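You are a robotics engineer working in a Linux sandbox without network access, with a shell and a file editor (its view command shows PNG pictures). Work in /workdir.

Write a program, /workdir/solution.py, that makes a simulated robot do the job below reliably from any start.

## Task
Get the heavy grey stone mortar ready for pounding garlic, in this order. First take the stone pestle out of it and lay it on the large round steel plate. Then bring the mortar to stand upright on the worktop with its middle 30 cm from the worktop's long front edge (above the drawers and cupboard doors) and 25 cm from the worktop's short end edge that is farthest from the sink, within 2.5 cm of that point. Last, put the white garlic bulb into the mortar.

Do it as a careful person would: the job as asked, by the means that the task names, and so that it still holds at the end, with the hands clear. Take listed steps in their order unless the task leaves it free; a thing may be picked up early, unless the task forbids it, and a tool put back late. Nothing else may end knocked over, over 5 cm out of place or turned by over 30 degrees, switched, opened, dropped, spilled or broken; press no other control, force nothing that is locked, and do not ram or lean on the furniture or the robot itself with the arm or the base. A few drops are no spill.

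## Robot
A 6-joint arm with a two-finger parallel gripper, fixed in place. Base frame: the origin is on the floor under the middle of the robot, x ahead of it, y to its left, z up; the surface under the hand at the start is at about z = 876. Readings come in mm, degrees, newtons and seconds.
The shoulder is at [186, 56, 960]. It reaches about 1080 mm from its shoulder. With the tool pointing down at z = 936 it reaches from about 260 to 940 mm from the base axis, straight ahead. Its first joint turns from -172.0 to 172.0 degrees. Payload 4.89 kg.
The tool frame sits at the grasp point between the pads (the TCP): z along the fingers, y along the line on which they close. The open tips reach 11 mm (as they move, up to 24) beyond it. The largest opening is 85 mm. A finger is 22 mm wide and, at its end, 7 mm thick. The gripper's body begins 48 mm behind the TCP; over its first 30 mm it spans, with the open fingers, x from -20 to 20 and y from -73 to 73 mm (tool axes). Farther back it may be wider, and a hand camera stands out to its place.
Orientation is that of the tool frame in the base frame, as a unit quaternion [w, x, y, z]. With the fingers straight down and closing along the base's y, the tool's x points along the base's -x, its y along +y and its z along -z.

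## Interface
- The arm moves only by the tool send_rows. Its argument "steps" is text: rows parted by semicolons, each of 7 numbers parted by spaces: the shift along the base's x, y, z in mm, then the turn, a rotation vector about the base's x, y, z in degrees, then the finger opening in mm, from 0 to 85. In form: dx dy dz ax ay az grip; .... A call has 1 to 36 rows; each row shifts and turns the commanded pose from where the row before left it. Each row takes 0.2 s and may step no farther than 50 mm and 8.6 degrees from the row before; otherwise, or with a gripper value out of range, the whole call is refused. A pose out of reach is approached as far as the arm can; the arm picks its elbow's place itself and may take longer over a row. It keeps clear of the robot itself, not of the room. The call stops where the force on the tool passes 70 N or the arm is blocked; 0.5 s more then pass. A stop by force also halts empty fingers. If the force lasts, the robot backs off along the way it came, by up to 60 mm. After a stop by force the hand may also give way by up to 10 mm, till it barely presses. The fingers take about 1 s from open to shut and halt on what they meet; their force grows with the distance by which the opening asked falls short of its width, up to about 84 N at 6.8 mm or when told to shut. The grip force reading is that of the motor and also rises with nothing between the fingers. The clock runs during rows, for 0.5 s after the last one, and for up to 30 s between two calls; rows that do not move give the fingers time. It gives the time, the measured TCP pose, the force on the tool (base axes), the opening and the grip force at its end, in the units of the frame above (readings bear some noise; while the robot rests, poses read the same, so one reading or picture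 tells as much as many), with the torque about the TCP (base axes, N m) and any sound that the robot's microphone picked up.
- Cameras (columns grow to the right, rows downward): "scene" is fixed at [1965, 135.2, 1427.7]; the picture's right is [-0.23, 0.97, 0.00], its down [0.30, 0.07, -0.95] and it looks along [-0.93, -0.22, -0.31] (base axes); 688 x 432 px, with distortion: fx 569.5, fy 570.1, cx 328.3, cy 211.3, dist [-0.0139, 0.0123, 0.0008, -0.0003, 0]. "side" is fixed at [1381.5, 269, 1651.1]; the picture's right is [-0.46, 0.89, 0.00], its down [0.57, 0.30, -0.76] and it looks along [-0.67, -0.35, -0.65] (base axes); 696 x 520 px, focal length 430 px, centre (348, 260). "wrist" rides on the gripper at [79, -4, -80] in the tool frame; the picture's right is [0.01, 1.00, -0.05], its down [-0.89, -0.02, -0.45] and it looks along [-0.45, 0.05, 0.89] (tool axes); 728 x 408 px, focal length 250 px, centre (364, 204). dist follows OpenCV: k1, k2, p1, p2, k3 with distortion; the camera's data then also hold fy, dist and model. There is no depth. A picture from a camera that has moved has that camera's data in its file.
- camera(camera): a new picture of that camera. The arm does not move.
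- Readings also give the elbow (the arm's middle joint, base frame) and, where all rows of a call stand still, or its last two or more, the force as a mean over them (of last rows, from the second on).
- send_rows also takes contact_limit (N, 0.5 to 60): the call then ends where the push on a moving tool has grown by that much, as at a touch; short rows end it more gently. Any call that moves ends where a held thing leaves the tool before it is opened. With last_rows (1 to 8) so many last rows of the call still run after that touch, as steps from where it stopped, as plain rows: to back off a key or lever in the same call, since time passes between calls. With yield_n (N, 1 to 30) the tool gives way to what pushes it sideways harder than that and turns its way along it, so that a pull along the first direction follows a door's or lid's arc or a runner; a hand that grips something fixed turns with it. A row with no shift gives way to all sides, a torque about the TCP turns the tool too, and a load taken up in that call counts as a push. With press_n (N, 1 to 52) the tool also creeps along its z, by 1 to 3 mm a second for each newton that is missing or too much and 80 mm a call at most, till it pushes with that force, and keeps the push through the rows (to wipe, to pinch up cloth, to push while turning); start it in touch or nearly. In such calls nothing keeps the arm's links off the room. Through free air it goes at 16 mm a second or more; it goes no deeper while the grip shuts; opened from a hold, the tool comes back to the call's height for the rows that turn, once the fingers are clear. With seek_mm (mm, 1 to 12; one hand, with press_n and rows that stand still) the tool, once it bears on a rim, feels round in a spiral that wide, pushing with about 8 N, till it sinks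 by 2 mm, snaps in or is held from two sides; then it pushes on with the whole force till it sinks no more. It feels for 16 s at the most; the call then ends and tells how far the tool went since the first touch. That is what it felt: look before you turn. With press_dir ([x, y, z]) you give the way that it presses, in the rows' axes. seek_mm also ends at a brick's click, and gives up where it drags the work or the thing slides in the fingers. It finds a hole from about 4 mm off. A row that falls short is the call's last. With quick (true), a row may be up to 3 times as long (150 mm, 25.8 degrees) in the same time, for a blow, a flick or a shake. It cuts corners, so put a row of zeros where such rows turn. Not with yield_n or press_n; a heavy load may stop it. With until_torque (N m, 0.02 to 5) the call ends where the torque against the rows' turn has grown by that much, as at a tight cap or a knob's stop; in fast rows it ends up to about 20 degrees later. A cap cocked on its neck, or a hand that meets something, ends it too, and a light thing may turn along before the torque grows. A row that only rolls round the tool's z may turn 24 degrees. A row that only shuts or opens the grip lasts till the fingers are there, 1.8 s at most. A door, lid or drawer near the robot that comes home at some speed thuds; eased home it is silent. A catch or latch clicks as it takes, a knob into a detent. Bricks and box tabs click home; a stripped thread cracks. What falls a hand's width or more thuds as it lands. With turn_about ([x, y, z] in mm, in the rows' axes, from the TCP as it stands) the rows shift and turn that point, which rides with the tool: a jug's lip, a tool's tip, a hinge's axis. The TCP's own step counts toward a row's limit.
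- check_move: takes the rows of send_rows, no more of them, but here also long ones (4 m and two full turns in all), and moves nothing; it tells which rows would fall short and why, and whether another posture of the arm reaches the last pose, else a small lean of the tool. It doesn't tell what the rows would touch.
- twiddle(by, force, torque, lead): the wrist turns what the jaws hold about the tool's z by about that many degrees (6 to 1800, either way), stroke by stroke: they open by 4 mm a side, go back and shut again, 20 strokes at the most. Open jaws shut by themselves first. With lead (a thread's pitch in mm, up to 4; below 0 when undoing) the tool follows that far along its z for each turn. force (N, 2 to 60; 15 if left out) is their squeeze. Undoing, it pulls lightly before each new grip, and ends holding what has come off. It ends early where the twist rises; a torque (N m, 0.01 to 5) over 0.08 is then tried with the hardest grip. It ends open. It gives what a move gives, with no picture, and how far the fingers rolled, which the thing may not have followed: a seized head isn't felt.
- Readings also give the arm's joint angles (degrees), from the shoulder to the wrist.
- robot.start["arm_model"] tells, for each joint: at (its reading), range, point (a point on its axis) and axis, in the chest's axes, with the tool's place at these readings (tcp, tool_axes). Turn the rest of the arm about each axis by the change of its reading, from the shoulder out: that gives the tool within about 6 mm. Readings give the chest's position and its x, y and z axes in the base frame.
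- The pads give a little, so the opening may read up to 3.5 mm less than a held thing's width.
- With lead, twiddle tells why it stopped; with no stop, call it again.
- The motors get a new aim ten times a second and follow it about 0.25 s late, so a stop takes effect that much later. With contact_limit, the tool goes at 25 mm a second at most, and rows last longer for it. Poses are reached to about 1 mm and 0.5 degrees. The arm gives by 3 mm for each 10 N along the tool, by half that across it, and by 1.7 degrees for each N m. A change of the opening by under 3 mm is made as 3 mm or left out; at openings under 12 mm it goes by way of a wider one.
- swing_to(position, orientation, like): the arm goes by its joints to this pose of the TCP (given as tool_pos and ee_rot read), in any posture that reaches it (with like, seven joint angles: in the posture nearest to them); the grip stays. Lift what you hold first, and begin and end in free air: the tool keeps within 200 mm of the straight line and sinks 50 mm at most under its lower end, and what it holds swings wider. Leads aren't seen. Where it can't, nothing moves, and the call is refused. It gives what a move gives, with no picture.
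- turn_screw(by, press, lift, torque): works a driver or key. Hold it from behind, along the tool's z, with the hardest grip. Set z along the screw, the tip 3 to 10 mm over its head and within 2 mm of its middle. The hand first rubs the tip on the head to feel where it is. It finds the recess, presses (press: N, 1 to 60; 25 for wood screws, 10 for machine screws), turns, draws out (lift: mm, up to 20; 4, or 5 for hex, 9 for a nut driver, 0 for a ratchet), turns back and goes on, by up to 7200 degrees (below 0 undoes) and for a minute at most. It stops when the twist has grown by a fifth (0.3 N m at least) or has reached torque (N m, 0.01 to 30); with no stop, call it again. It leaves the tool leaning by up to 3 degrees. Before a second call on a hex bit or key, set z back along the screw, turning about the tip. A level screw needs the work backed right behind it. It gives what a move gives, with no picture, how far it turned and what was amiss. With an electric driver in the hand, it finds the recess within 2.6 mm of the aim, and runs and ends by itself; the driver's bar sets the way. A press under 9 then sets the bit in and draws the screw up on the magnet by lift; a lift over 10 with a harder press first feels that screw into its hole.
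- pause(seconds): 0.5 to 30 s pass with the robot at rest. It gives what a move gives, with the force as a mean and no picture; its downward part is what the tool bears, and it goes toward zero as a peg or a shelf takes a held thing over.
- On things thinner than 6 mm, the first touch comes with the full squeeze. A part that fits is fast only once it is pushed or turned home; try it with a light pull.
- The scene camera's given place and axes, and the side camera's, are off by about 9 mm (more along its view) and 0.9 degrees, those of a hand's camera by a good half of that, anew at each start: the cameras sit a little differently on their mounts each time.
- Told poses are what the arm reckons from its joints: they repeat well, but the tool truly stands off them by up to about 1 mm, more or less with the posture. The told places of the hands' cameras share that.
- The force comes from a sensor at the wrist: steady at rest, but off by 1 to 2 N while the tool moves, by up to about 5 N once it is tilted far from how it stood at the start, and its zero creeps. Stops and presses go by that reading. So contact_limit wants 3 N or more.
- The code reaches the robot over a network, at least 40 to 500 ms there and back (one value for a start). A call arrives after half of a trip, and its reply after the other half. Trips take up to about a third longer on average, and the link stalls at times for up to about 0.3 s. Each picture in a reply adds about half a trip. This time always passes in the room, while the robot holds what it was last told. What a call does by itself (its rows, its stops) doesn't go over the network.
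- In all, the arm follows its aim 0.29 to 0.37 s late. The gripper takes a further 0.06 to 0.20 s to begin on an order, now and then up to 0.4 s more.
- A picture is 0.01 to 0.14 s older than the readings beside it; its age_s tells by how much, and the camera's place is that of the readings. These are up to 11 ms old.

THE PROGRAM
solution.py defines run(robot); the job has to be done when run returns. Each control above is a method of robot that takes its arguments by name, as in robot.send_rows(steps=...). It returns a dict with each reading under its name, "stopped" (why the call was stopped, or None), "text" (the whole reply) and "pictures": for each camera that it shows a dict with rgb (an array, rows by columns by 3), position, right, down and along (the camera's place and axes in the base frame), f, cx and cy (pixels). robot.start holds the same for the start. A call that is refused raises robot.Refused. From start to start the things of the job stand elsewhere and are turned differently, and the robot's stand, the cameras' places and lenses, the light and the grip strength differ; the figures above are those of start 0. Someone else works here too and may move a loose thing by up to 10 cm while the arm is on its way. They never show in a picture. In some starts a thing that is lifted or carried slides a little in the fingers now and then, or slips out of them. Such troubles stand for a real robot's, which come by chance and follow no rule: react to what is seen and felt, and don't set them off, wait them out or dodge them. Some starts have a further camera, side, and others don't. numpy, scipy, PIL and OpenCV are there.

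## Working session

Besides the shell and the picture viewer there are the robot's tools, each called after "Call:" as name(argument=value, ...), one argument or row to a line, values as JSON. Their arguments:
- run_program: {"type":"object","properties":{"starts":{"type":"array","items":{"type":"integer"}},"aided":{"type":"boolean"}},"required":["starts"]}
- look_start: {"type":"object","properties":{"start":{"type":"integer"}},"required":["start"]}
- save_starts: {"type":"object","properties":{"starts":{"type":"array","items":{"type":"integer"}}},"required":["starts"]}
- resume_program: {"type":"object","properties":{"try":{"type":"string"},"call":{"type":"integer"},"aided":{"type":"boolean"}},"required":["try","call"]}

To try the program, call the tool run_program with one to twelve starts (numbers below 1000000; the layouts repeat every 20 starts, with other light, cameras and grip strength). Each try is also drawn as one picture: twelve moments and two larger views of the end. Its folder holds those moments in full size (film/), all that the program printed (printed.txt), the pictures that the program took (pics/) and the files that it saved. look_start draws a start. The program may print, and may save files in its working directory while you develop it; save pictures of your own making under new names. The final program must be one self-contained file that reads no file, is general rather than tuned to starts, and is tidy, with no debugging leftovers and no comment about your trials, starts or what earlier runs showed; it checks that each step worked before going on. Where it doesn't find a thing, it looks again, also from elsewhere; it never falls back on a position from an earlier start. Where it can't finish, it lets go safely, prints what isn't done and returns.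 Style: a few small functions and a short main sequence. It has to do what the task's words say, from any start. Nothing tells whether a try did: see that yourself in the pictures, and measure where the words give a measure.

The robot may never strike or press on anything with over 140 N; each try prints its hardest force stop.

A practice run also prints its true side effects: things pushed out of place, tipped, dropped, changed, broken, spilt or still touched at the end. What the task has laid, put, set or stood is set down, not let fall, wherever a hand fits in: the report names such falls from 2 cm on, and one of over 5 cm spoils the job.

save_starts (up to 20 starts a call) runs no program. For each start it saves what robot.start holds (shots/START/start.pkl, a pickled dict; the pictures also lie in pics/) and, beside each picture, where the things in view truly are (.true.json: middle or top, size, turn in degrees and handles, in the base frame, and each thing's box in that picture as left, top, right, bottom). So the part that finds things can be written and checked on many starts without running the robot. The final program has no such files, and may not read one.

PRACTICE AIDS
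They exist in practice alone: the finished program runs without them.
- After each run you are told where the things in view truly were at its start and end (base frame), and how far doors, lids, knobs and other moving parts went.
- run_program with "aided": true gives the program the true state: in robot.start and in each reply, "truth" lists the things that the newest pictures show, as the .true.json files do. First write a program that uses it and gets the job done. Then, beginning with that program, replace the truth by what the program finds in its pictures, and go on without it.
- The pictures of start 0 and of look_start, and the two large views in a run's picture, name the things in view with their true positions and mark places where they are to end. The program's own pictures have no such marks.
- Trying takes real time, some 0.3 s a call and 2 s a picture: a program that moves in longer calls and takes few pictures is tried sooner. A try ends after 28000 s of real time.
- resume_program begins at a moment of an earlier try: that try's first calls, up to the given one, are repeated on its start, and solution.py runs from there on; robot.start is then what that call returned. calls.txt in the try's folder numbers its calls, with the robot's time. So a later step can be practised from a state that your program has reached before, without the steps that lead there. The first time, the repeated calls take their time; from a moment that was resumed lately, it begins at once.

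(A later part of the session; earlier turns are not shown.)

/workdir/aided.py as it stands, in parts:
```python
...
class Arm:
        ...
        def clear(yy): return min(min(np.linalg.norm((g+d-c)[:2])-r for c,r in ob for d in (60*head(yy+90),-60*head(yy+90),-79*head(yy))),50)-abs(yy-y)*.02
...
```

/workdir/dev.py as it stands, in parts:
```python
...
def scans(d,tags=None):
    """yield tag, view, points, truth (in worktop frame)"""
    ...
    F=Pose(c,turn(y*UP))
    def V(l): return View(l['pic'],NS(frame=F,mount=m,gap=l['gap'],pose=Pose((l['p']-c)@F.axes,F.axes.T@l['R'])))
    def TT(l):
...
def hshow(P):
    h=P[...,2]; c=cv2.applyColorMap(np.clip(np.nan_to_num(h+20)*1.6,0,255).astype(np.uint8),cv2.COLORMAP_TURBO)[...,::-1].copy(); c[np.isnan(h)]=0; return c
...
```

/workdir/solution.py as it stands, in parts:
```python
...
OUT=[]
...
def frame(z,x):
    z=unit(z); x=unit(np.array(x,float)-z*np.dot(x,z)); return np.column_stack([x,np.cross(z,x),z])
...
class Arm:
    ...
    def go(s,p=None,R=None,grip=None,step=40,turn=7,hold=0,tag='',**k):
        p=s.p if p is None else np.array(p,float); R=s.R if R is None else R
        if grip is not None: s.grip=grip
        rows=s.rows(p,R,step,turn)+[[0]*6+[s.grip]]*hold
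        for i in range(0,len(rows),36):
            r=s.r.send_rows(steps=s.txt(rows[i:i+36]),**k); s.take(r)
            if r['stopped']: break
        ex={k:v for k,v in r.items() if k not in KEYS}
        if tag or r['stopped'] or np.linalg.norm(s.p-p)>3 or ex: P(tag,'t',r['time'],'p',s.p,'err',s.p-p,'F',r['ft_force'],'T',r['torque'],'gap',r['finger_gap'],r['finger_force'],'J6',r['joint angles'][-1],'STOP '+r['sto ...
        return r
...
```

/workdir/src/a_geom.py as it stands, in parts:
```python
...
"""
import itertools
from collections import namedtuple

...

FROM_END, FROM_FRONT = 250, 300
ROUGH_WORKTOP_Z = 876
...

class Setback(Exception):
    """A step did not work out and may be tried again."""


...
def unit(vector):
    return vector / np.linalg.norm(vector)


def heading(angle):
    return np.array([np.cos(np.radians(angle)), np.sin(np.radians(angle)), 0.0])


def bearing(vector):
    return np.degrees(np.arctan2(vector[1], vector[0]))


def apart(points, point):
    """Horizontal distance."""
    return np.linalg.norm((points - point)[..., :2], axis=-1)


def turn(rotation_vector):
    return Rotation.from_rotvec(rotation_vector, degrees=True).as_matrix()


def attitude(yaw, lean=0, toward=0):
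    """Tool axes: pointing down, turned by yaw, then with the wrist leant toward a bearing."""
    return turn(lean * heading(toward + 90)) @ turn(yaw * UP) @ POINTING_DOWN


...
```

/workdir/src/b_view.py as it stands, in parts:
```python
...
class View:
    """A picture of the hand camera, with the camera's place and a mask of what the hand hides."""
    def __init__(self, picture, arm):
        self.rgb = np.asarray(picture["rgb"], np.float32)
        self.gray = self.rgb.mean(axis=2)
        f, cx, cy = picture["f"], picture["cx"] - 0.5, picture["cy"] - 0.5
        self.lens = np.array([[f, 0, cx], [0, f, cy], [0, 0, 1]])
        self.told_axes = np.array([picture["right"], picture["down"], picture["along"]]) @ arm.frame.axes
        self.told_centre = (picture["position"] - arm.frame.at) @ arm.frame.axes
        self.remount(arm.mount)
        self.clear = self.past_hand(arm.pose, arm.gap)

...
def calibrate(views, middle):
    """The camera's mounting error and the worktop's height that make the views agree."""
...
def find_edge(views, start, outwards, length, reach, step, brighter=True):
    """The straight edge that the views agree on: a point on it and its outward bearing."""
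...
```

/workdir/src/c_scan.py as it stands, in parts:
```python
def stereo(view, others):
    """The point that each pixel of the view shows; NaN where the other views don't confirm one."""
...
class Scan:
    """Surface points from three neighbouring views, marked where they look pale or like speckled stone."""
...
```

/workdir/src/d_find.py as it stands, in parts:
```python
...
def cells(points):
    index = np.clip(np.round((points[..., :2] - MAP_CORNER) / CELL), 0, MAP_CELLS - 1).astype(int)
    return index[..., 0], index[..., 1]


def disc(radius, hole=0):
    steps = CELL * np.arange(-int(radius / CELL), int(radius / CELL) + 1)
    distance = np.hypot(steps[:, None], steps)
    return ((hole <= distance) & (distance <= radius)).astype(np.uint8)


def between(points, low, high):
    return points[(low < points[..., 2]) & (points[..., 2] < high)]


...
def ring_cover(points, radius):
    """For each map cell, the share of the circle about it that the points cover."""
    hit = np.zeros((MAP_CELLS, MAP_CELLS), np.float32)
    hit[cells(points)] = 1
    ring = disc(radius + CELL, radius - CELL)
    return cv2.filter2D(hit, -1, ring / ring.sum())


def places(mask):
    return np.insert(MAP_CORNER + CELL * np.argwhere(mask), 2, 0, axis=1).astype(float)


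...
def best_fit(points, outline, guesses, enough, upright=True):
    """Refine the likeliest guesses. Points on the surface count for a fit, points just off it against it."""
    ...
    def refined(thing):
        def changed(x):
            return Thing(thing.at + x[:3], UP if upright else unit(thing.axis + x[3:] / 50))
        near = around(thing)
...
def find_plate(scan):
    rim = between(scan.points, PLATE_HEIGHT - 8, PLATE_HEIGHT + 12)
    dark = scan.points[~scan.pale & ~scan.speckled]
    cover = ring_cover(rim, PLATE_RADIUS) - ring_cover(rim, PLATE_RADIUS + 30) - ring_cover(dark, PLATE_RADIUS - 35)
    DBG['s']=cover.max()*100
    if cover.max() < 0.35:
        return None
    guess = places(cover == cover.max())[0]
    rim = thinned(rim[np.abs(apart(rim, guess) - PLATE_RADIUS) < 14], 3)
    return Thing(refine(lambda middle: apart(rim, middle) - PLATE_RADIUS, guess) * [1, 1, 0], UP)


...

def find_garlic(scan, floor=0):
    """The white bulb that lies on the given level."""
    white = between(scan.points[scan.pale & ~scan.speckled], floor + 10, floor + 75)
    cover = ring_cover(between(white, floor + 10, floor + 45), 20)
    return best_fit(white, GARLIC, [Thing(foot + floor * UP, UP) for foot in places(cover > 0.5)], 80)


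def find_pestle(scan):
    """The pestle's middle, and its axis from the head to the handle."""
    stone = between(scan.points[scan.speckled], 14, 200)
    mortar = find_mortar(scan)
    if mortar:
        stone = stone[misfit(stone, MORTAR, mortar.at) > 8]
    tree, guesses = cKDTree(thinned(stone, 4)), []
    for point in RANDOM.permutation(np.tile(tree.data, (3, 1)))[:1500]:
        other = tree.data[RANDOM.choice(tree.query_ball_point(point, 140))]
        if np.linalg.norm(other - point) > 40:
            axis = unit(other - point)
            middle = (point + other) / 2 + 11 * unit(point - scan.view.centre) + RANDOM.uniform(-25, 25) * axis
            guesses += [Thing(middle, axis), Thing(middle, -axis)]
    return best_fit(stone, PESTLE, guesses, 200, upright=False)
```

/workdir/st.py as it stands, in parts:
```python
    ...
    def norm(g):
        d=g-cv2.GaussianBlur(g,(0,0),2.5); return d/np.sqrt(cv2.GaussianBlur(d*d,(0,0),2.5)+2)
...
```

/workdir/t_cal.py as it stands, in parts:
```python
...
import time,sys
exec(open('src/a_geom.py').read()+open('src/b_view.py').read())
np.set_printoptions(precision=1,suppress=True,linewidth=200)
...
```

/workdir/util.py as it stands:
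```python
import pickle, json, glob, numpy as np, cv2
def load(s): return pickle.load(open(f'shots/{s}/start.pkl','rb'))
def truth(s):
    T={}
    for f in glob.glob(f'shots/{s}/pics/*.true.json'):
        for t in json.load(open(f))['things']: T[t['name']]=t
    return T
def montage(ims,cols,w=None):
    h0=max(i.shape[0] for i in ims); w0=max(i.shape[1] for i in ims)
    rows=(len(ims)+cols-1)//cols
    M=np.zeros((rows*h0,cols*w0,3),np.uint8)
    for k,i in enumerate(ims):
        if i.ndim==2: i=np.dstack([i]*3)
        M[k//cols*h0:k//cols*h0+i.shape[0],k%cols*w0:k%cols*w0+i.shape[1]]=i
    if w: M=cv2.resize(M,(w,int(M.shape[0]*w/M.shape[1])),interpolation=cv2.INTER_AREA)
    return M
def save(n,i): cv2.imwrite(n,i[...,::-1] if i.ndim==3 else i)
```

```bash
cd /workdir && python - <<'E'
a=open('src/a_geom.py').read()
head=a[:a.index("FROM_END")]
rest=a[a.index("class Setback"):]
mid='''# The worktop's frame: x is the distance from its end edge, -y that from its front edge, z the height above it.
GOAL = np.array([250.0, -300.0, 0.0])
ROUGH_WORKTOP_Z = 876
EDGE_ROUNDING = 6
CELL, MAP_CELLS, MAP_CORNER = 5, 260, np.array([-150, -1100])

# Outlines as (radius, height) about each thing's own axis.
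MORTAR_OUTLINE = ((0, 23), (31, 23), (46, 43), (49, 60), (50, 88), (56, 92), (64, 89), (65, 60), (58, 30), (45, 0))
PESTLE_OUTLINE = ((0, -75), (13, -72), (19, -62), (20, -50), (14, 0), (13, 35), (13, 69), (9, 75), (0, 76))
GARLIC_OUTLINE = ((15, 0), (28, 12), (27, 20), (20, 29), (10, 38), (4, 44), (2, 50))
MORTAR_HEIGHT, MORTAR_FLOOR, MORTAR_WALL = 90, 23, 56
PLATE_HEIGHT, PLATE_RADIUS = 20, 110

ARM_ROOT = np.array([60.0, 0.0, 960.0])
OPEN = 85
LOOK_HEIGHT = 340
TRIES = 10

UP = np.array([0.0, 0.0, 1.0])
FLAT = np.array([1.0, 1.0, 0.0])
POINTING_DOWN = np.diag([-1.0, 1.0, -1.0])
INVERSE_WARP = cv2.INTER_LINEAR | cv2.WARP_INVERSE_MAP
RANDOM = np.random.default_rng(0)

Pose = namedtuple("Pose", "at axes")
Thing = namedtuple("Thing", "at axis")
Grasp = namedtuple("Grasp", "pose rest cost")  # rest: the tool's pose relative to the thing once it is set down
Kind = namedtuple("Kind", "name find outline grasps opening widths hover touch gentle", defaults=[None] * 7)


'''
open('src/a_geom.py','w').write(head+mid+rest)
s=open('src/d_find.py').read()
import re
s=re.sub(r'\b(MORTAR|PESTLE|GARLIC)\b',r'\1_OUTLINE',s).replace("* [1, 1, 0]","* FLAT")
s=s.replace("return Thing(thing.at + x[:3], UP if upright else unit(thing.axis + x[3:] / 50))","return Thing(thing.at + x[:3] * FLAT, UP) if upright else Thing(thing.at + x[:3], unit(thing.axis + x[3:] / 50))")
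s=s[:s.index("def find_garlic")]+'''def find_garlic(scan):
    white = between(scan.points[scan.pale & ~scan.speckled], 10, 75)
    feet = places(ring_cover(between(white, 10, 48), 20) > 0.5)
    return best_fit(white, GARLIC_OUTLINE, [Thing(foot + lift * UP, UP) for foot in feet for lift in (-2, 5, 12)], 80)


'''+s[s.index("def find_pestle"):]
open('src/d_find.py','w').write(s)
s=open('src/b_view.py').read()
s=s.replace('(picture["position"] - arm.frame.at) @ arm.frame.axes','arm.local(picture["position"])')
open('src/b_view.py','w').write(s)
s=open('dev.py').read().replace("NS(frame=F,","NS(frame=F,local=lambda p:(p-c)@F.axes,")
open('dev.py','w').write(s)
E
cat > src/e_arm.py <<'E'


# ---------------------------------------------------------------- the arm

class Arm:
    """Moves and looks, in a frame that the survey fixes to the worktop."""

    def __init__(self, robot):
        self.robot, self.reply, self.grip = robot, robot.start, OPEN
        self.frame, self.mount = Pose(ROUGH_WORKTOP_Z * UP, np.eye(3)), np.zeros(6)

    def local(self, point):
        return (point - self.frame.at) @ self.frame.axes

    @property
    def root(self):
        return self.local(ARM_ROOT)

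    @property
    def pose(self):
        axes = Rotation.from_quat(np.roll(self.reply["ee_rot"], -1)).as_matrix()
        return Pose(self.local(self.reply["tool_pos"]), self.frame.axes.T @ axes)

    @property
    def gap(self):
        return self.reply["finger_gap"]

    def wrist(self, at, along):
        """The stretch from shoulder to wrist, and the tool's x when the last joint is at zero."""
        centre = at - 242 * along - self.root
        side = heading(bearing(centre) + np.degrees(np.arccos(min(1, 134 / np.hypot(*centre[:2])))))
        inward = unit(np.cross(side, along))
        return np.linalg.norm(centre + 100 * inward - 134 * side), inward

    def roll(self, pose):
        return -bearing(self.wrist(pose.at, pose.axes[:, 2])[1] @ pose.axes)

    def strain(self, pose):
        """How far a pose lies beyond what the arm reaches with ease."""
        stretch = self.wrist(pose.at, pose.axes[:, 2])[0]
        return max(0, stretch - 785, 240 - stretch) + max(0, abs(self.roll(pose)) - 150)

    def way(self, start, end, steps):
        """Poses from start to end, over which the last joint turns evenly and so stays in its range."""
        poses = []
        for at, along, roll in zip(np.linspace(start.at, end.at, steps + 1),
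                                   map(unit, np.linspace(start.axes[:, 2], end.axes[:, 2], steps + 1)),
                                   np.linspace(self.roll(start), self.roll(end), steps + 1)):
            x = turn(roll * along) @ self.wrist(at, along)[1]
            poses.append(Pose(at, np.column_stack([x, np.cross(along, x), along])))
        return poses

    def rows(self, start, end, pace):
        for steps in itertools.count(int(np.linalg.norm(end.at - start.at) / pace) + 1):
            poses = self.way(start, end, steps)
            rows = np.array([(b.at - a.at, swing(a, b)) for a, b in zip(poses, poses[1:])])
            if np.linalg.norm(rows[:, 1], axis=1).max() < 7.5 or steps > 200:
                return list((rows @ self.frame.axes.T).reshape(-1, 6))

    def send(self, rows, **options):
        """Returns whether the rows ended at a touch that was asked for."""
        for first in range(0, len(rows), 36):
            steps = "; ".join(" ".join(f"{x:.3f}" for x in (*row, self.grip)) for row in rows[first:first + 36])
            self.reply = self.robot.send_rows(steps=steps, **options)
            stopped = self.reply["stopped"]
            if stopped and "as much as was asked" in stopped:
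                return True
            if stopped or "out of reach" in self.reply["text"]:
                raise Setback(stopped or "a pose was out of reach")
        return False

    def move(self, *poses, pace=45, **options):
        legs = zip((self.pose, *poses), poses)
        return self.send([row for start, end in legs for row in self.rows(start, end, pace)], **options)

    def shift(self, by, **options):
        return self.move(shifted(self.pose, by), **options)

    def set_grip(self, opening, wait=2):
        self.grip = min(opening, OPEN)
        self.send([np.zeros(6)] * (1 + wait))

    def view_from(self, pose):
        self.move(pose)
        return View(self.robot.camera(camera="wrist")["pictures"]["wrist"], self)

    def scan_from(self, pose, baseline):
        roomy = unit((self.root - pose.at) * FLAT) + 2 * UP
        steps = [np.copysign(baseline, axis @ roomy) * axis for axis in pose.axes.T[:2]]
        others = [self.view_from(shifted(pose, step)) for step in steps]
        view = self.view_from(pose)
        return Scan(view, stereo(view, others))
E
cat > src/f_top.py <<'E'


# ---------------------------------------------------------------- what is known of the worktop

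class Worktop:
    """A height map from all scans, and where the things were last."""

    def __init__(self, arm):
        self.arm, self.wall = arm, None
        self.heights = np.full((MAP_CELLS, MAP_CELLS), np.nan, np.float32)
        self.last_place, self.fresh_scans = {}, []

    def scan_from(self, pose, baseline):
        scan = self.arm.scan_from(pose, baseline)
        points = scan.points[np.linalg.norm(scan.points - scan.view.centre, axis=1) < 200 + 10 * baseline]
        tops = np.full_like(self.heights, np.nan)
        np.fmax.at(tops, cells(points), points[:, 2])
        self.heights = np.where(tops > -15, tops, self.heights)
        return scan

    def forget(self, thing, outline):
        """Take a thing off the map."""
        radii, heights = np.transpose(outline)
        ends = [cells(thing.at + height * thing.axis)[::-1] for height in (heights.min(), heights.max())]
        cv2.line(self.heights, *np.array(ends).tolist(), 0, int(2 * (radii.max() + 15) / CELL))

    def obstacles(self):
        """Heights of what stands on the worktop. A sizeable patch that was never seen counts as occupied."""
        unseen = ndimage.binary_opening(np.isnan(self.heights), disc(25))
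        heights = np.where(unseen, 100, np.fmax(self.heights, 0)).astype(np.float32)
        (end, _), (back, front) = cells(np.array([[0, self.wall + 25], [0, 0]]))
        heights[:end] = heights[:, :back] = heights[:, front:] = 0
        return heights

    def easiest(self, choices, gap):
        """Of (choice, cost, poses) the choice whose poses are easy to reach and leave room around the hand."""
        heights = self.obstacles()
        feet, tops = places(heights > 30), heights[heights > 30, None] * UP
        tree = cKDTree(np.concatenate([feet + share * tops for share in (1, 0.8, 0.6, 0.4)]))
        half = [(0, gap / 2 + 3, 5, 12), (0, gap / 2 + 12, -25, 16), (0, 50, -63, 23), (79, 20, -92, 28)]
        balls = np.r_[half, np.multiply(half, (1, -1, 1, 1)), [(0, 0, -110, 42), (0, 0, -180, 45), (0, 0, -250, 60)]]

        def trouble(pose):
            centres = pose.at + balls[:, :3] @ pose.axes.T
            room = np.min(np.minimum(tree.query(centres)[0], centres[:, 1] - self.wall) - balls[:, 3])
            return 4 * self.arm.strain(pose) + max(0, 30 - room) ** 2 / 10

        return min(choices, key=lambda c: c[1] + max(map(trouble, c[2])) + RANDOM.uniform(0, 2))[0]

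    def lookout(self, spot):
        """A pose high above all things from which the camera sees a spot."""
        def pose(lean):
            at = spot * FLAT + (75 + 7.5 * lean) * heading(toward) + LOOK_HEIGHT * UP
            at[1] = max(at[1], self.wall + 180)
            return Pose(at, attitude(toward + 180, lean, toward))

        toward = bearing(self.arm.root - spot) + RANDOM.uniform(-15, 15)
        return min(map(pose, sorted(range(-20, 41, 5), key=abs)),
                   key=lambda p: self.arm.strain(p) + max(0, 330 - apart(p.at, self.arm.root)))

    def rise(self):
        if self.arm.pose.at[2] < LOOK_HEIGHT - 50:
            self.arm.move(self.lookout(self.arm.pose.at))

    def overlook(self, spot):
        for seen, scan in self.fresh_scans:
            if apart(seen, spot) < 40:
                return scan
        self.rise()
        self.fresh_scans.append((spot, self.scan_from(self.lookout(spot), 44)))
        return self.fresh_scans[-1][1]

    def locate(self, kind):
        """Look where the thing was last, then all over the worktop. A sighting counts when seen from right over it."""
        spots = [np.array([x, y, 0]) for x in (120, 400, 680) for y in np.linspace(-150, self.wall + 200, 3)]
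        spots.sort(key=lambda spot: apart(spot, self.arm.root))
        for spot in ([self.last_place[kind]] if kind in self.last_place else []) + spots:
            for _ in range(3):
                thing = kind.find(self.overlook(spot))
                if thing is None:
                    break
                if apart(thing.at, spot) < 60:
                    self.last_place[kind] = thing.at
                    return thing
                spot = thing.at
        raise Setback(f"the {kind.name} was not found")

    def route(self, start, end, radius):
        """Points from start to end that keep off things and edges, each at the height of what lies below it."""
        below = cv2.dilate(self.obstacles(), disc(radius))

        def path(via):
            points = np.concatenate([np.linspace(a, b, int(apart(a, b) / 16) + 4) for a, b in ((start, via), (via, end))])
            points[:, 2] = below[cells(points)]
            return points

        def cost(points):
            x, y, z = points.T
            brink = np.maximum(0, 160 - np.minimum.reduce([x, -y, y - self.wall]))
            return np.sum(1 + z / 30 + brink / 25 + 50 * (z > 140))

        farthest = max(apart(start, self.arm.root), apart(end, self.arm.root), 650)
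        vias = [np.array([x, y, 0]) for x in range(110, 520, 30) for y in range(-150, int(self.wall) + 150, -30)]
        vias = [via for via in vias if 330 < apart(via, self.arm.root) < farthest]
        return min(map(path, vias + [(start + end) / 2]), key=cost)

    def free_spot(self, near):
        """A clear place to put something aside."""
        below = cv2.dilate(self.obstacles(), disc(105))
        spots = [np.array([x, y, 0]) for x in range(100, 500, 20) for y in range(-100, int(self.wall) + 150, -20)]
        return min((spot for spot in spots if apart(spot, GOAL) > 160),
                   key=lambda spot: apart(spot, near) + apart(spot, self.arm.root) / 2 + 50 * max(15, below[cells(spot)]))
E
cat > src/g_hand.py <<'E'


# ---------------------------------------------------------------- taking, carrying, setting down

def pestle_grasps(pestle):
    """A leaning pestle is taken by its upper end, a lying one by its middle."""
    def axes(axis, slant, roll, flip):
        across = turn(roll * axis) @ unit(np.cross(UP, axis))
        along = -turn(-slant * across) @ axis
        return np.column_stack([flip * np.cross(across, along), flip * across, along])

    leaning = abs(pestle.axis[2]) > 0.4
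    axis = -pestle.axis if pestle.axis[2] < -0.4 else pestle.axis
    for slant, roll, flip in itertools.product(range(40, 141, 10), range(-180, 180, 15) if leaning else [0], (1, -1)):
        grip = axes(axis, slant, roll, flip)
        lean = np.degrees(np.arccos(min(1, -grip[2, 2])))
        if lean < 48 and flip * (slant - 90) <= 10:
            if leaning:
                at = pestle.at + 38 * axis - 8 * grip[:, 2]
            else:
                at = (pestle.at + 5 * axis) * FLAT + max(27, pestle.at[2] + 12) * UP
            rest = axes(unit(heading(0) + 0.06 * leaning * UP), slant, 0, flip)
            cost = 0.4 * lean + 0.5 * leaning * abs(slant - 50)
            yield Grasp(Pose(at, grip), Pose(rest @ grip.T @ (at - pestle.at), rest), cost)


def mortar_grasps(mortar):
    """By the wall, one finger inside. The fingers lean as the wall does, or farther where the reach needs it."""
    for side, camera, lean in itertools.product(range(0, 360, 15), (-90, 90), (10, 15, 20, 25)):
        offset = MORTAR_WALL * heading(side) + 60 * UP
        yield Grasp(Pose(mortar.at + offset, attitude(side + camera, lean, side)),
                    Pose(offset, attitude(side + camera, 10, side)), 2 * lean)


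def garlic_grasps(garlic):
    for yaw, lean in itertools.product(range(0, 360, 15), (0, -15, 15, -30, 30)):
        yield Grasp(Pose(garlic.at * FLAT + 31 * UP, attitude(yaw, lean, yaw)), Pose(31 * UP, attitude(yaw)), 2 * abs(lean))


PLATE = Kind("plate", find_plate)
PESTLE = Kind("pestle", find_pestle, PESTLE_OUTLINE, pestle_grasps, opening=60, widths=(18, 44), hover=90, touch=4)
MORTAR = Kind("mortar", find_mortar, MORTAR_OUTLINE, mortar_grasps, opening=58, widths=(8, 32), hover=68, touch=14)
GARLIC = Kind("garlic", find_garlic, GARLIC_OUTLINE, garlic_grasps, opening=OPEN, widths=(34, 68), hover=95, touch=4,
              gentle=True)


class Hand:
    """Takes one thing at a time and keeps track of how it sits in the fingers."""

    def __init__(self, arm, worktop):
        self.arm, self.worktop = arm, worktop
        self.kind = self.held = self.rest = None

    def holding(self):
        return self.kind and self.kind.widths[0] < self.arm.gap < self.kind.widths[1] and self.arm.reply["finger_force"] > 4

    def check_hold(self):
        if not self.holding():
            raise Setback(f"the {self.kind.name} is not in the fingers")

    def held_place(self):
        return self.arm.pose.at + self.arm.pose.axes @ self.held.at

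    def approach(self, kind, thing):
        """Hover over the thing, look once more, and return the grasp on it as it lies now."""
        def hover(pose):
            return shifted(pose, -kind.hover * pose.axes[:, 2])

        arm, worktop = self.arm, self.worktop
        worktop.forget(thing, kind.outline)
        pose = worktop.easiest([(g.pose, g.cost + abs(arm.roll(g.pose)) / 20 + apart(g.pose.at, arm.root) / 10,
                                 (g.pose, hover(g.pose), shifted(g.pose, 100 * UP))) for g in kind.grasps(thing)], kind.opening)
        worktop.rise()
        arm.grip = kind.opening
        arm.move(worktop.lookout(thing.at))
        now = kind.find(worktop.scan_from(hover(pose), 22))
        if now is None or np.linalg.norm((now.at - thing.at) * FLAT) > 18 or now.axis @ thing.axis < 0.95:
            raise Setback(f"the {kind.name} is not where it was")
        worktop.forget(now, kind.outline)
        return now, min(kind.grasps(now), key=lambda g: np.linalg.norm(swing(pose, g.pose)))

    def shut(self, kind):
        if not kind.gentle:
            return self.arm.set_grip(0, wait=3)
        for opening in range(kind.widths[1] - 5, kind.widths[0] - 5, -3):
            self.arm.set_grip(opening, wait=0)
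            if self.arm.reply["finger_force"] > 19:
                break

    def take(self, kind, thing):
        arm = self.arm
        self.worktop.fresh_scans.clear()
        thing, grasp = self.approach(kind, thing)
        if arm.move(grasp.pose, pace=8, contact_limit=7) and np.linalg.norm(arm.pose.at - grasp.pose.at) > 7:
            raise Setback(f"the fingers met something on the way to the {kind.name}")
        self.kind, self.rest = kind, grasp.rest
        self.held = Thing(-grasp.rest.at @ grasp.rest.axes, thing.axis @ grasp.pose.axes)
        self.shut(kind)
        self.check_hold()
        arm.shift(20 * UP, pace=7)
        self.check_hold()

    def overhang(self, axes):
        """How far the held thing reaches below and beside its own origin."""
        radii, heights = np.transpose(self.kind.outline)
        rise = (axes @ self.held.axis)[2]
        run = np.sqrt(max(0, 1 - rise ** 2))
        return np.max(radii * run - heights * rise), np.max(radii + np.abs(heights) * run)

    def carry(self, target):
        """Carry the held thing over the target, a little above whatever is below it."""
        arm = self.arm
        ends = [Pose(target + spin @ self.rest.at, spin @ self.rest.axes) for spin in turn(np.outer(range(0, 360, 10), UP))]
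        end = self.worktop.easiest([(p, np.linalg.norm(swing(arm.pose, p)) / 20 + abs(arm.roll(p) - arm.roll(arm.pose)) / 20,
                                     (shifted(p, 20 * UP), shifted(p, 110 * UP))) for p in ends], arm.gap + 20)
        points = self.worktop.route(self.held_place(), target, self.overhang(end.axes)[1] + 30)
        below = np.minimum(points[:, 2], 105)
        ramps = below - 16 * np.abs(np.subtract.outer(range(len(points)), range(len(points))))
        points[:, 2] = ramps.max(axis=1) + 40
        arm.move(*[Pose(point + self.overhang(axes)[0] * UP - axes @ self.held.at, axes)
                   for point, (_, axes) in zip(points, arm.way(arm.pose, end, len(points) - 1))], pace=26)
        self.check_hold()

    def aim_at(self, kind):
        """Look again at what the held thing is to go on, and centre the held thing over it."""
        for height in (130, 220):
            pose = shifted(self.arm.pose, max(0, height - self.arm.pose.at[2]) * UP)
            thing = kind.find(self.arm.scan_from(pose, 25))
            if thing and apart(thing.at, self.held_place()) < 150:
                self.worktop.last_place[kind] = thing.at
                self.arm.shift((thing.at - self.held_place()) * FLAT, pace=20)
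                return thing
        raise Setback(f"the {kind.name} is not where it was")

    def set_down(self, height):
        """Lower the held thing until a second push gets it no lower, then let go."""
        arm = self.arm
        lowest = shifted(arm.pose, (height - 25 - self.held_place()[2]) * UP)
        for _ in range(6):
            before = arm.pose.at[2]
            self.check_hold()
            if not arm.move(lowest, pace=3.5, contact_limit=self.kind.touch):
                raise Setback(f"nothing bears the {self.kind.name}")
            if before - arm.pose.at[2] < 5:
                break
        self.release()

    def release(self):
        arm = self.arm
        self.worktop.last_place[self.kind] = self.held_place()
        if arm.gap > 5:
            arm.set_grip(arm.gap + (8 if self.kind.gentle else 24))
        self.kind = None
        self.back_off()

    def back_off(self):
        if self.arm.pose.at[2] < 170:
            self.arm.shift(75 * UP, pace=15)
        self.arm.grip = OPEN

    def put_aside(self):
        self.carry(self.worktop.free_spot(self.held_place()))
        self.set_down(self.overhang(self.arm.pose.axes)[0])

    def get_clear(self):
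        """Empty the hand without dropping anything, and draw it back."""
        self.worktop.fresh_scans.clear()
        for way_out in (self.put_aside, lambda: self.set_down(0)):
            if self.holding():
                with contextlib.suppress(Setback, self.arm.robot.Refused):
                    way_out()
        with contextlib.suppress(Setback, self.arm.robot.Refused):
            self.release() if self.kind else self.back_off()
E
cat > src/h_main.py <<'E'


# ---------------------------------------------------------------- the job
# Each step looks first and returns True if its result holds; otherwise it works toward it and is called again.

def survey(hand, worktop):
    """Calibrate the camera and fix the frame to the worktop's corner, until two surveys agree."""
    arm = hand.arm
    middle = GOAL if worktop.wall else np.array([530, -100, 0])
    middle = middle + RANDOM.uniform(-25, 25, 3) * FLAT
    views = [arm.view_from(Pose(middle + offset, attitude(*angles))) for offset, angles in (
        ((-90, 50, 360), (0, 20, 0)), ((-70, 80, 300), (70, 20, 90)), ((-90, 170, 300), (-70, 15, -60)),
        ((-80, -150, 320), (-70, 0, 0)), ((-20, 80, 320), (0, 0, 0)))]
    arm.mount, middle[2] = calibrate(views, middle)
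    front, outward = find_edge(views, middle + (-280, 250, 0), np.arange(36, 146, 2), 700, 400, 4)
    front, outward = find_edge(views, front, outward + np.arange(-2, 2.1, 0.2), 700, 30, 1.5)
    end, _ = find_edge(views, front - 900 * heading(outward), [outward + 90], 900, 300, 1.5, brighter=False)
    corner, axes = end + (900 + EDGE_ROUNDING) * heading(outward), turn((outward - 90) * UP)
    back, _ = find_edge(views, corner + axes @ (600, -850, 0), [outward + 180], 600, 250, 3)
    worktop.wall = ((back - corner) @ axes)[1]
    arm.frame = Pose(arm.frame.at + arm.frame.axes @ corner, arm.frame.axes @ axes)
    return np.linalg.norm(corner + axes @ GOAL - GOAL) < 8


def lay_pestle(hand, worktop):
    plate, pestle = worktop.locate(PLATE), worktop.locate(PESTLE)
    ends = pestle.at + np.outer((-70, 70), pestle.axis)
    if apart(ends, plate.at).max() < PLATE_RADIUS - 5 and ends[:, 2].max() < 45:
        return True
    hand.take(PESTLE, pestle)
    worktop.forget(plate, ((PLATE_RADIUS - 30, 0),))
    hand.carry(plate.at + 25 * UP)
    hand.aim_at(PLATE)
    hand.set_down(25)


def stand_mortar(hand, worktop, tolerance=10):
    garlic = find_garlic(worktop.overlook(GOAL))
    if garlic and apart(garlic.at, GOAL) < 100:
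        hand.take(GARLIC, garlic)
        return hand.put_aside()
    worktop.last_place.setdefault(MORTAR, hand.taken_from)
    mortar = worktop.locate(MORTAR)
    if apart(mortar.at, GOAL) < tolerance:
        return True
    hand.take(MORTAR, mortar)
    hand.carry(GOAL)
    hand.set_down(0)


def put_garlic(hand, worktop):
    if not stand_mortar(hand, worktop, tolerance=19):
        return False
    mortar = worktop.locate(MORTAR)
    scan = worktop.overlook(mortar.at)
    inside = between(scan.points[apart(scan.points, mortar.at) < 28], 0, MORTAR_HEIGHT)
    if np.sum(inside[:, 2] > MORTAR_FLOOR + 16) > 40 + len(inside) / 3:
        return True
    hand.take(GARLIC, worktop.locate(GARLIC))
    hand.carry(mortar.at + MORTAR_HEIGHT * UP)
    if apart(hand.aim_at(MORTAR).at, GOAL) > 25:
        raise Setback("the mortar has left its spot")
    hand.set_down(MORTAR_FLOOR)


def attempt(step, hand, worktop):
    try:
        return step(hand, worktop)
    except (Setback, hand.arm.robot.Refused) as setback:
        print(f"Setback: {setback}")
        hand.get_clear()


def run(robot):
    arm = Arm(robot)
    worktop = Worktop(arm)
    hand = Hand(arm, worktop)
    to_do = [(survey, "finding the worktop's edges"), (lay_pestle, "pestle onto the plate"),
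             (stand_mortar, "mortar onto its spot"), (put_garlic, "garlic into the mortar"),
             (lay_pestle, "last look at the pestle")]
    while to_do and any(attempt(to_do[0][0], hand, worktop) for _ in range(TRIES)):
        to_do.pop(0)
    hand.get_clear()
    print("Not done: " + "; ".join(name for _, name in to_do) if to_do else "Done.")
E
python - <<'E'
import re
a=open('/workdir/src/a_geom.py').read()
a=a.replace("import itertools\n","import contextlib\nimport itertools\n")
a=a.replace('''def attitude(''','''def swing(start, end):
    """The rotation vector that turns one pose into another."""
    return Rotation.from_matrix(end.axes @ start.axes.T).as_rotvec(degrees=True)


def shifted(pose, by):
    return Pose(pose.at + by, pose.axes)


def attitude(''')
open('/workdir/src/a_geom.py','w').write(a)
m=open('/workdir/src/h_main.py').read()
m=m.replace("    worktop.last_place.setdefault(MORTAR, hand.taken_from)\n","").replace("    hand.take(PESTLE, pestle)\n","    worktop.last_place.setdefault(MORTAR, pestle.at)\n    hand.take(PESTLE, pestle)\n")
open('/workdir/src/h_main.py','w').write(m)
E
cat > devtail.py <<'E'


# ---- development wrapper
import pickle, traceback, time as _time
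np.set_printoptions(precision=1, suppress=True, linewidth=200)
DBG = {}; OUT = []; SC = []; CUR = {}
def P(*a): OUT.append(' '.join(map(str, a)))
_send = Arm.send
def send(self, rows, **o):
    CUR['arm'] = self
    try: return _send(self, rows, **o)
    finally:
        r = self.reply; who = [f.name for f in traceback.extract_stack()[:-1] if f.name not in ('move', 'shift', '<listcomp>', 'wrapped')][-1]
        P('  ', who, 't', r['time'], 'n', len(rows), self.pose.at, 'lean %.0f' % np.degrees(np.arccos(min(1, -self.pose.axes[2, 2]))), 'J6', r['joint angles'][-1], 'str %.0f' % self.wrist(self.pose.at, self.pose.axes[:, 2])[0], 'F', r['ft_force'], 'gap', r['finger_gap'], r['finger_force'], (r['stopped'] or '')[:60], r.get('heard', ''))
Arm.send = send
_scan = Arm.scan_from
def scan_from(self, pose, b):
    s = _scan(self, pose, b); s.n = len(SC)
    SC.append(dict(rgb=s.view.rgb.astype(np.uint8), points=s.points.astype(np.float16), pale=s.pale, speckled=s.speckled, centre=s.view.centre, matrix=s.view.matrix, t=self.reply['time'], frame=tuple(self.frame)))
    return s
Arm.scan_from = scan_from
def logged(k):
    def wrapped(s):
        r = k.find(s); P('FIND', k.name, 'scan', s.n, None if r is None else (r.at, r.axis * 100), 'score', np.round(DBG.get('s') or 0)); return r
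    return k._replace(find=wrapped)
PLATE, PESTLE, MORTAR, GARLIC = map(logged, (PLATE, PESTLE, MORTAR, GARLIC))
_route = Worktop.route
def route(self, a, b, r):
    p = _route(self, a, b, r)
    im = cv2.applyColorMap(np.clip((self.obstacles() + 20) * 1.6, 0, 255).astype(np.uint8), cv2.COLORMAP_TURBO); im[np.isnan(self.heights)] //= 2
    im[cells(p)] = 255; cv2.imwrite('route%03d.png' % self.arm.reply['time'], im); P('ROUTE', p[::4, 2].round()); return p
Worktop.route = route
_attempt = attempt
def attempt(step, hand, worktop):
    P('STEP', step.__name__); r = _attempt(step, hand, worktop); a = hand.arm
    if step is survey: P('SURVEY', r, 'goal', a.frame.at + a.frame.axes @ GOAL, 'yaw %.1f' % bearing(a.frame.axes[:, 0]), 'wall', worktop.wall, a.mount)
    return r
_run = run; _print = print
def print(*a): P('PRINT', *a); _print(*a)
def run(robot):
    try: _run(robot)
    finally:
        a = CUR['arm']; _print('goal', a.frame.at + a.frame.axes @ GOAL, 't', a.reply['time'])
        open('out.txt', 'w').write('\n'.join(OUT) + '\n'); pickle.dump(SC, open('scans.pkl', 'wb')); OUT.clear(); SC.clear()
E
cat > build.sh <<'E'
#!/bin/bash
cd /workdir
if [ "$1" = final ]; then cat src/[a-h]_*.py | grep -v 'DBG\[' > solution.py; else cat src/[a-h]_*.py devtail.py > solution.py; fi
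python -c "import solution" && wc -l solution.py
E
chmod +x build.sh; ./build.sh
```

```text
870 solution.py
```

Call:
run_program(
  starts=[0],
)

```text
start 0: the program ran to its end; ended at 164 s after 100 calls; force stops 0; side effects: none; picture: runs/016_start0/film.png
truly, at the start (base frame, mm): pestle middle [338.0, -670.0, 970.0], turned -108.0 degrees; steel plate middle [915.0, 4.0, 888.0], turned 56.0 degrees; mortar middle [329.0, -702.0, 921.0], turned -142.0 degrees; worktop right of the hob top [558.0, -436.0, 876.0], turned 177.0 degrees; garlic bulb middle [295.0, -230.0, 902.0], turned -130.0 degrees; dial middle [404.0, -460.0, 924.0], turned to 0.0 degrees (shut 0.0, open 355.0); kitchen timer middle [404.0, -460.0, 894.0], turned -167.0 degrees; steel tumbler middle [602.0, -449.0, 925.0], turned 168.0 degrees; lid middle [615.0, -646.0, 1144.0], turned 134.0 degrees; teaspoon middle [629.0, -231.0, 883.0], turned -79.0 degrees
truly, at the end (base frame, mm): pestle middle [338.0, -670.0, 970.0], turned -108.0 degrees; steel plate middle [915.0, 4.0, 888.0], turned 56.0 degrees; mortar middle [329.0, -702.0, 921.0], turned -142.0 degrees; worktop right of the hob top [558.0, -436.0, 876.0], turned 177.0 degrees; garlic bulb middle [295.0, -230.0, 902.0], turned -130.0 degrees; teaspoon middle [629.0, -231.0, 883.0], turned -79.0 degrees
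truly, parts that move: dial turns from 0 (shut) to 355 (open) degrees: 0 at the start, 0 to 0 on the way, 0 at the end
Setback: an edge of the worktop was not found
Setback: an edge of the worktop was not found
Setback: an edge of the worktop was not found
Setback: an edge of the worktop was not found
Setback: an edge of the worktop was not found
Setback: an edge of the worktop was not found
Setback: an edge of the worktop was not found
Setback: an edge of the worktop was not found
Setback: an edge of the worktop was not found
Setback: an edge of the worktop was not found
Not done: finding the worktop's edges; pestle onto the plate; mortar onto its spot; garlic into the mortar; last look at the pestle
goal [ 250. -300.  876.] t 163.8
```

```bash
cd /workdir && ls runs/016_start0/pics | head -8; head -8 runs/016_start0/out.txt; cat runs/016_start0/pics/$(ls runs/016_start0/pics | grep json | tail -1); python - <<'E'
from util import *
F=sorted(glob.glob('runs/016_start0/pics/*wrist.png'))[:6]
save('v/a.png',montage([cv2.imread(f)[...,::-1] for f in F],3,1400))
E
```

```text
000_scene.json
000_scene.png
000_side.json
000_side.png
000_wrist.json
000_wrist.png
002_wrist.json
002_wrist.png
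STEP survey
   view_from t 2.1 n 7 [446.2 -60.6 360.1] lean 20 J6 -22.3 str 644 F [-0.4, -0.2, -1.1] gap 85.3 0.0  
   view_from t 4.9 n 10 [468.3 -32.3 299.9] lean 20 J6 -82.8 str 523 F [0.4, 0.0, -0.1] gap 85.3 0.1  
   view_from t 9.8 n 20 [445.8  57.5 299.6] lean 15 J6 50.9 str 554 F [-0.5, -0.2, 0.0] gap 85.3 0.1  
   view_from t 12.2 n 8 [ 457.3 -262.2  319.5] lean 1 J6 20.0 str 598 F [0.3, -0.1, -0.5] gap 85.3 0.2  
   view_from t 15.0 n 10 [516.7 -29.8 321.2] lean 0 J6 -20.6 str 585 F [-0.3, -0.5, -0.5] gap 85.3 0.1  
PRINT Setback: an edge of the worktop was not found
SURVEY None goal [ 250. -300.  876.] yaw 0.0 wall None [-0.3  0.2 -0.5 -4.7  1.6 -7.9]
{"position": [456.2, -13.7, 1274.1], "right": [-0.0036, 0.9989, 0.0465], "down": [0.8948, -0.0175, 0.4463], "along": [0.4466, 0.0432, -0.8937], "f": 249.5, "cx": 364.0, "cy": 204.0, "age_s": 0.037}
```

View /workdir/v/a.png

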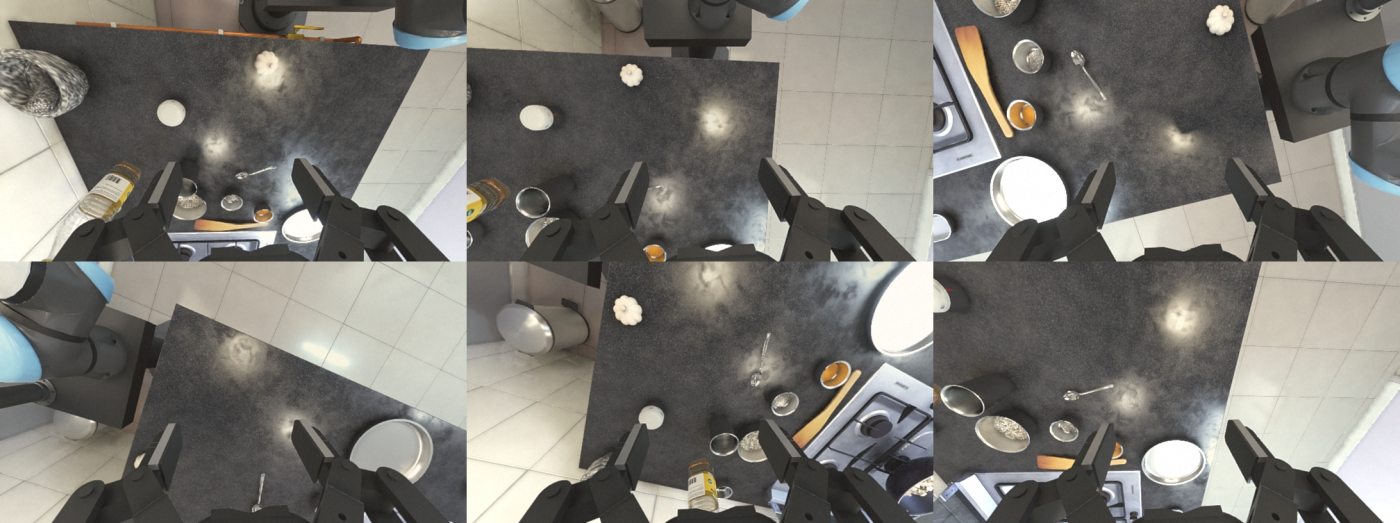

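```bash
cd /workdir && python - <<'E'
m=open('src/h_main.py').read()
old=m[m.index("def survey"):m.index("def lay_pestle")]
new='''def find_corner(hand, worktop):
    """Calibrate the camera and fix the frame to the worktop's corner, until two rounds agree."""
    arm, middle = hand.arm, GOAL + RANDOM.uniform(-30, 30, 3) * FLAT
    views = [arm.view_from(Pose(middle + offset, attitude(*angles))) for offset, angles in (
        ((-90, 50, 360), (0, 20, 0)), ((-70, 80, 300), (70, 20, 90)), ((-60, 80, 300), (10, 12, 0)),
        ((-90, 170, 300), (-70, 15, -60)), ((-80, -100, 320), (-70, 0, 0)))]
    arm.mount, middle[2] = calibrate(views, middle)
    front, outward = find_edge(views, middle + (-280, 250, 0), np.arange(36, 146, 2), 700, 400, 4)
    front, outward = find_edge(views, front, outward + np.arange(-2, 2.1, 0.2), 700, 30, 1.5)
    end, _ = find_edge(views, front - 900 * heading(outward), [outward + 90], 900, 300, 1.5, brighter=False)
    corner, axes = end + (900 + EDGE_ROUNDING) * heading(outward), turn((outward - 90) * UP)
    arm.frame = Pose(arm.frame.at + arm.frame.axes @ corner, arm.frame.axes @ axes)
    return np.linalg.norm(corner + axes @ GOAL - GOAL) < 8


def find_wall(hand, worktop):
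    middle = np.array([200, -500, LOOK_HEIGHT]) + RANDOM.uniform(-30, 30, 3) * FLAT
    views = [hand.arm.view_from(Pose(middle, attitude(yaw, 15, 70))) for yaw in (-20, 5)]
    worktop.wall = find_edge(views, np.array([600, -850, 0]), [-90], 600, 250, 3)[0][1]
    return True


'''
m=m.replace(old,new).replace('''(survey, "finding the worktop's edges"), ''','''(find_corner, "finding the worktop's edges"), (find_wall, "finding the wall"),\n             ''')
open('src/h_main.py','w').write(m)
a=open('src/a_geom.py').read().replace("ROUGH_WORKTOP_Z = 876\n","FIRST_LOOK = np.array([530.0, -100.0, 876.0])  # in the base frame: ahead of the robot, about worktop high\n")
open('src/a_geom.py','w').write(a)
a=open('src/e_arm.py').read().replace("ROUGH_WORKTOP_Z * UP","FIRST_LOOK - GOAL")
open('src/e_arm.py','w').write(a)
a=open('devtail.py').read().replace("step is survey","step in (find_corner, find_wall)")
open('devtail.py','w').write(a)
E
./build.sh
```

```text
874 solution.py
```

Call:
run_program(
  starts=[0],
)

```text
start 0: the program ran to its end; ended at 657 s after 564 calls; force stops 0; side effects: none; picture: runs/017_start0/film.png
truly, at the start (base frame, mm): pestle middle [338.0, -670.0, 970.0], turned -108.0 degrees; steel plate middle [915.0, 4.0, 888.0], turned 56.0 degrees; mortar middle [329.0, -702.0, 921.0], turned -142.0 degrees; worktop right of the hob top [558.0, -436.0, 876.0], turned 177.0 degrees; garlic bulb middle [295.0, -230.0, 902.0], turned -130.0 degrees; dial middle [404.0, -460.0, 924.0], turned to 0.0 degrees (shut 0.0, open 355.0); kitchen timer middle [404.0, -460.0, 894.0], turned -167.0 degrees; steel tumbler middle [602.0, -449.0, 925.0], turned 168.0 degrees; lid middle [615.0, -646.0, 1144.0], turned 134.0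 degrees; teaspoon middle [629.0, -231.0, 883.0], turned -79.0 degrees
truly, at the end (base frame, mm): pestle middle [338.0, -670.0, 970.0], turned -108.0 degrees; steel plate middle [915.0, 4.0, 888.0], turned 56.0 degrees; mortar middle [329.0, -702.0, 921.0], turned -142.0 degrees; worktop right of the hob top [558.0, -436.0, 876.0], turned 177.0 degrees; garlic bulb middle [295.0, -230.0, 902.0], turned -130.0 degrees; lid middle [615.0, -646.0, 1144.0], turned 134.0 degrees; sunflower oil bottle middle [615.0, -646.0, 1013.0], turned 134.0 degrees; steel tumbler middle [602.0, -449.0, 925.0], turned 168.0 degrees; steel bowl of grated coconut middle [732.0, -463.0, 903.0], turned 177.0 degrees; steel cup of mustard seeds middle [728.0, -723.0, 895.0], turned 118.0 degrees; steel cup of salt middle [740.0, -313.0, 895.0], turned 166.0 degrees; dial middle [404.0, -460.0, 924.0], turned to 0.0 degrees (shut 0.0, open 355.0); kitchen timer middle [404.0, -460.0, 894.0], turned -167.0 degrees; teaspoon middle [629.0, -231.0, 883.0], turned -79.0 degrees; wooden spatula middle [898.0, -315.0, 885.0], turned -92.0 degrees
truly, parts that move: dial turns from 0 (shut) to 355 (open) degrees: 0 at the start, 0 to 0 on the way, 0 at the end
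Setback: the pestle was not found
Setback: the pestle was not found
Setback: the pestle was not found
Setback: the pestle was not found
Setback: the pestle was not found
Setback: the pestle was not found
Setback: the pestle was not found
Setback: the pestle was not found
Setback: the pestle was not found
Setback: the pestle was not found
Not done: pestle onto the plate; mortar onto its spot; garlic into the mortar; last look at the pestle
goal [ 494.3 -123.6  879.8] t 656.5
```

```bash
cd /workdir; grep -v view_from runs/017_start0/out.txt | head -32; cat > sv.py <<'E'
exec(open('/workdir/dev.py').read())
def getscan(d,n):
    s=NS(**pickle.load(open(d+'/scans.pkl','rb'))[n]); s.points=s.points.astype(float); s.view=NS(centre=s.centre); return s
def pair(s):
    q=(s.points-s.centre)@s.matrix.T; px=np.round(q[:,:2]/q[:,2:]).astype(int); P=np.full(s.rgb.shape,np.nan); P[np.clip(px[:,1],0,407),np.clip(px[:,0],0,727)]=s.points
    return [s.rgb,hshow(P)]
if __name__=='__main__' and len(sys.argv)>2:
    save('v/a.png',montage(sum([pair(getscan(sys.argv[1],int(n))) for n in sys.argv[2:]],[]),2,1100))
E
python sv.py runs/017_start0 1 4 5
```

```text
STEP find_corner
SURVEY False goal [ 494.8 -123.9  879.9] yaw -3.2 wall None [-0.3  0.2 -0.6 -4.7  2.1 -8.3]
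STEP find_corner
SURVEY True goal [ 494.3 -123.6  879.8] yaw -3.2 wall None [-0.3  0.2 -0.6 -4.8  2.1 -8.2]
STEP find_wall
SURVEY True goal [ 494.3 -123.6  879.8] yaw -3.2 wall -960.0 [-0.3  0.2 -0.6 -4.8  2.1 -8.2]
STEP lay_pestle
FIND plate scan 0 None score 9.0
FIND plate scan 1 None score 14.0
FIND plate scan 2 (array([ 664.6, -150.9,    0. ]), array([  0.,   0., 100.])) score 71.0
FIND plate scan 3 (array([ 660.4, -149.7,    0. ]), array([  0.,   0., 100.])) score 98.0
FIND pestle scan 0 None score 77.0
FIND pestle scan 1 None score 93.0
FIND pestle scan 2 None score 142.0
FIND pestle scan 4 None score 171.0
FIND pestle scan 5 None score 100.0
FIND pestle scan 6 None score 102.0
FIND pestle scan 3 None score 105.0
FIND pestle scan 7 None score 112.0
FIND pestle scan 8 None score 119.0
PRINT Setback: the pestle was not found
STEP lay_pestle
FIND plate scan 9 (array([ 664.3, -150.4,    0. ]), array([  0.,   0., 100.])) score 85.0
FIND pestle scan 10 None score 86.0
FIND pestle scan 11 None score 90.0
FIND pestle scan 12 None score 72.0
FIND pestle scan 13 None score 192.0
FIND pestle scan 14 None score 75.0
FIND pestle scan 15 None score 87.0
FIND pestle scan 9 None score 93.0
FIND pestle scan 16 None score 154.0
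FIND pestle scan 17 None score 104.0
```

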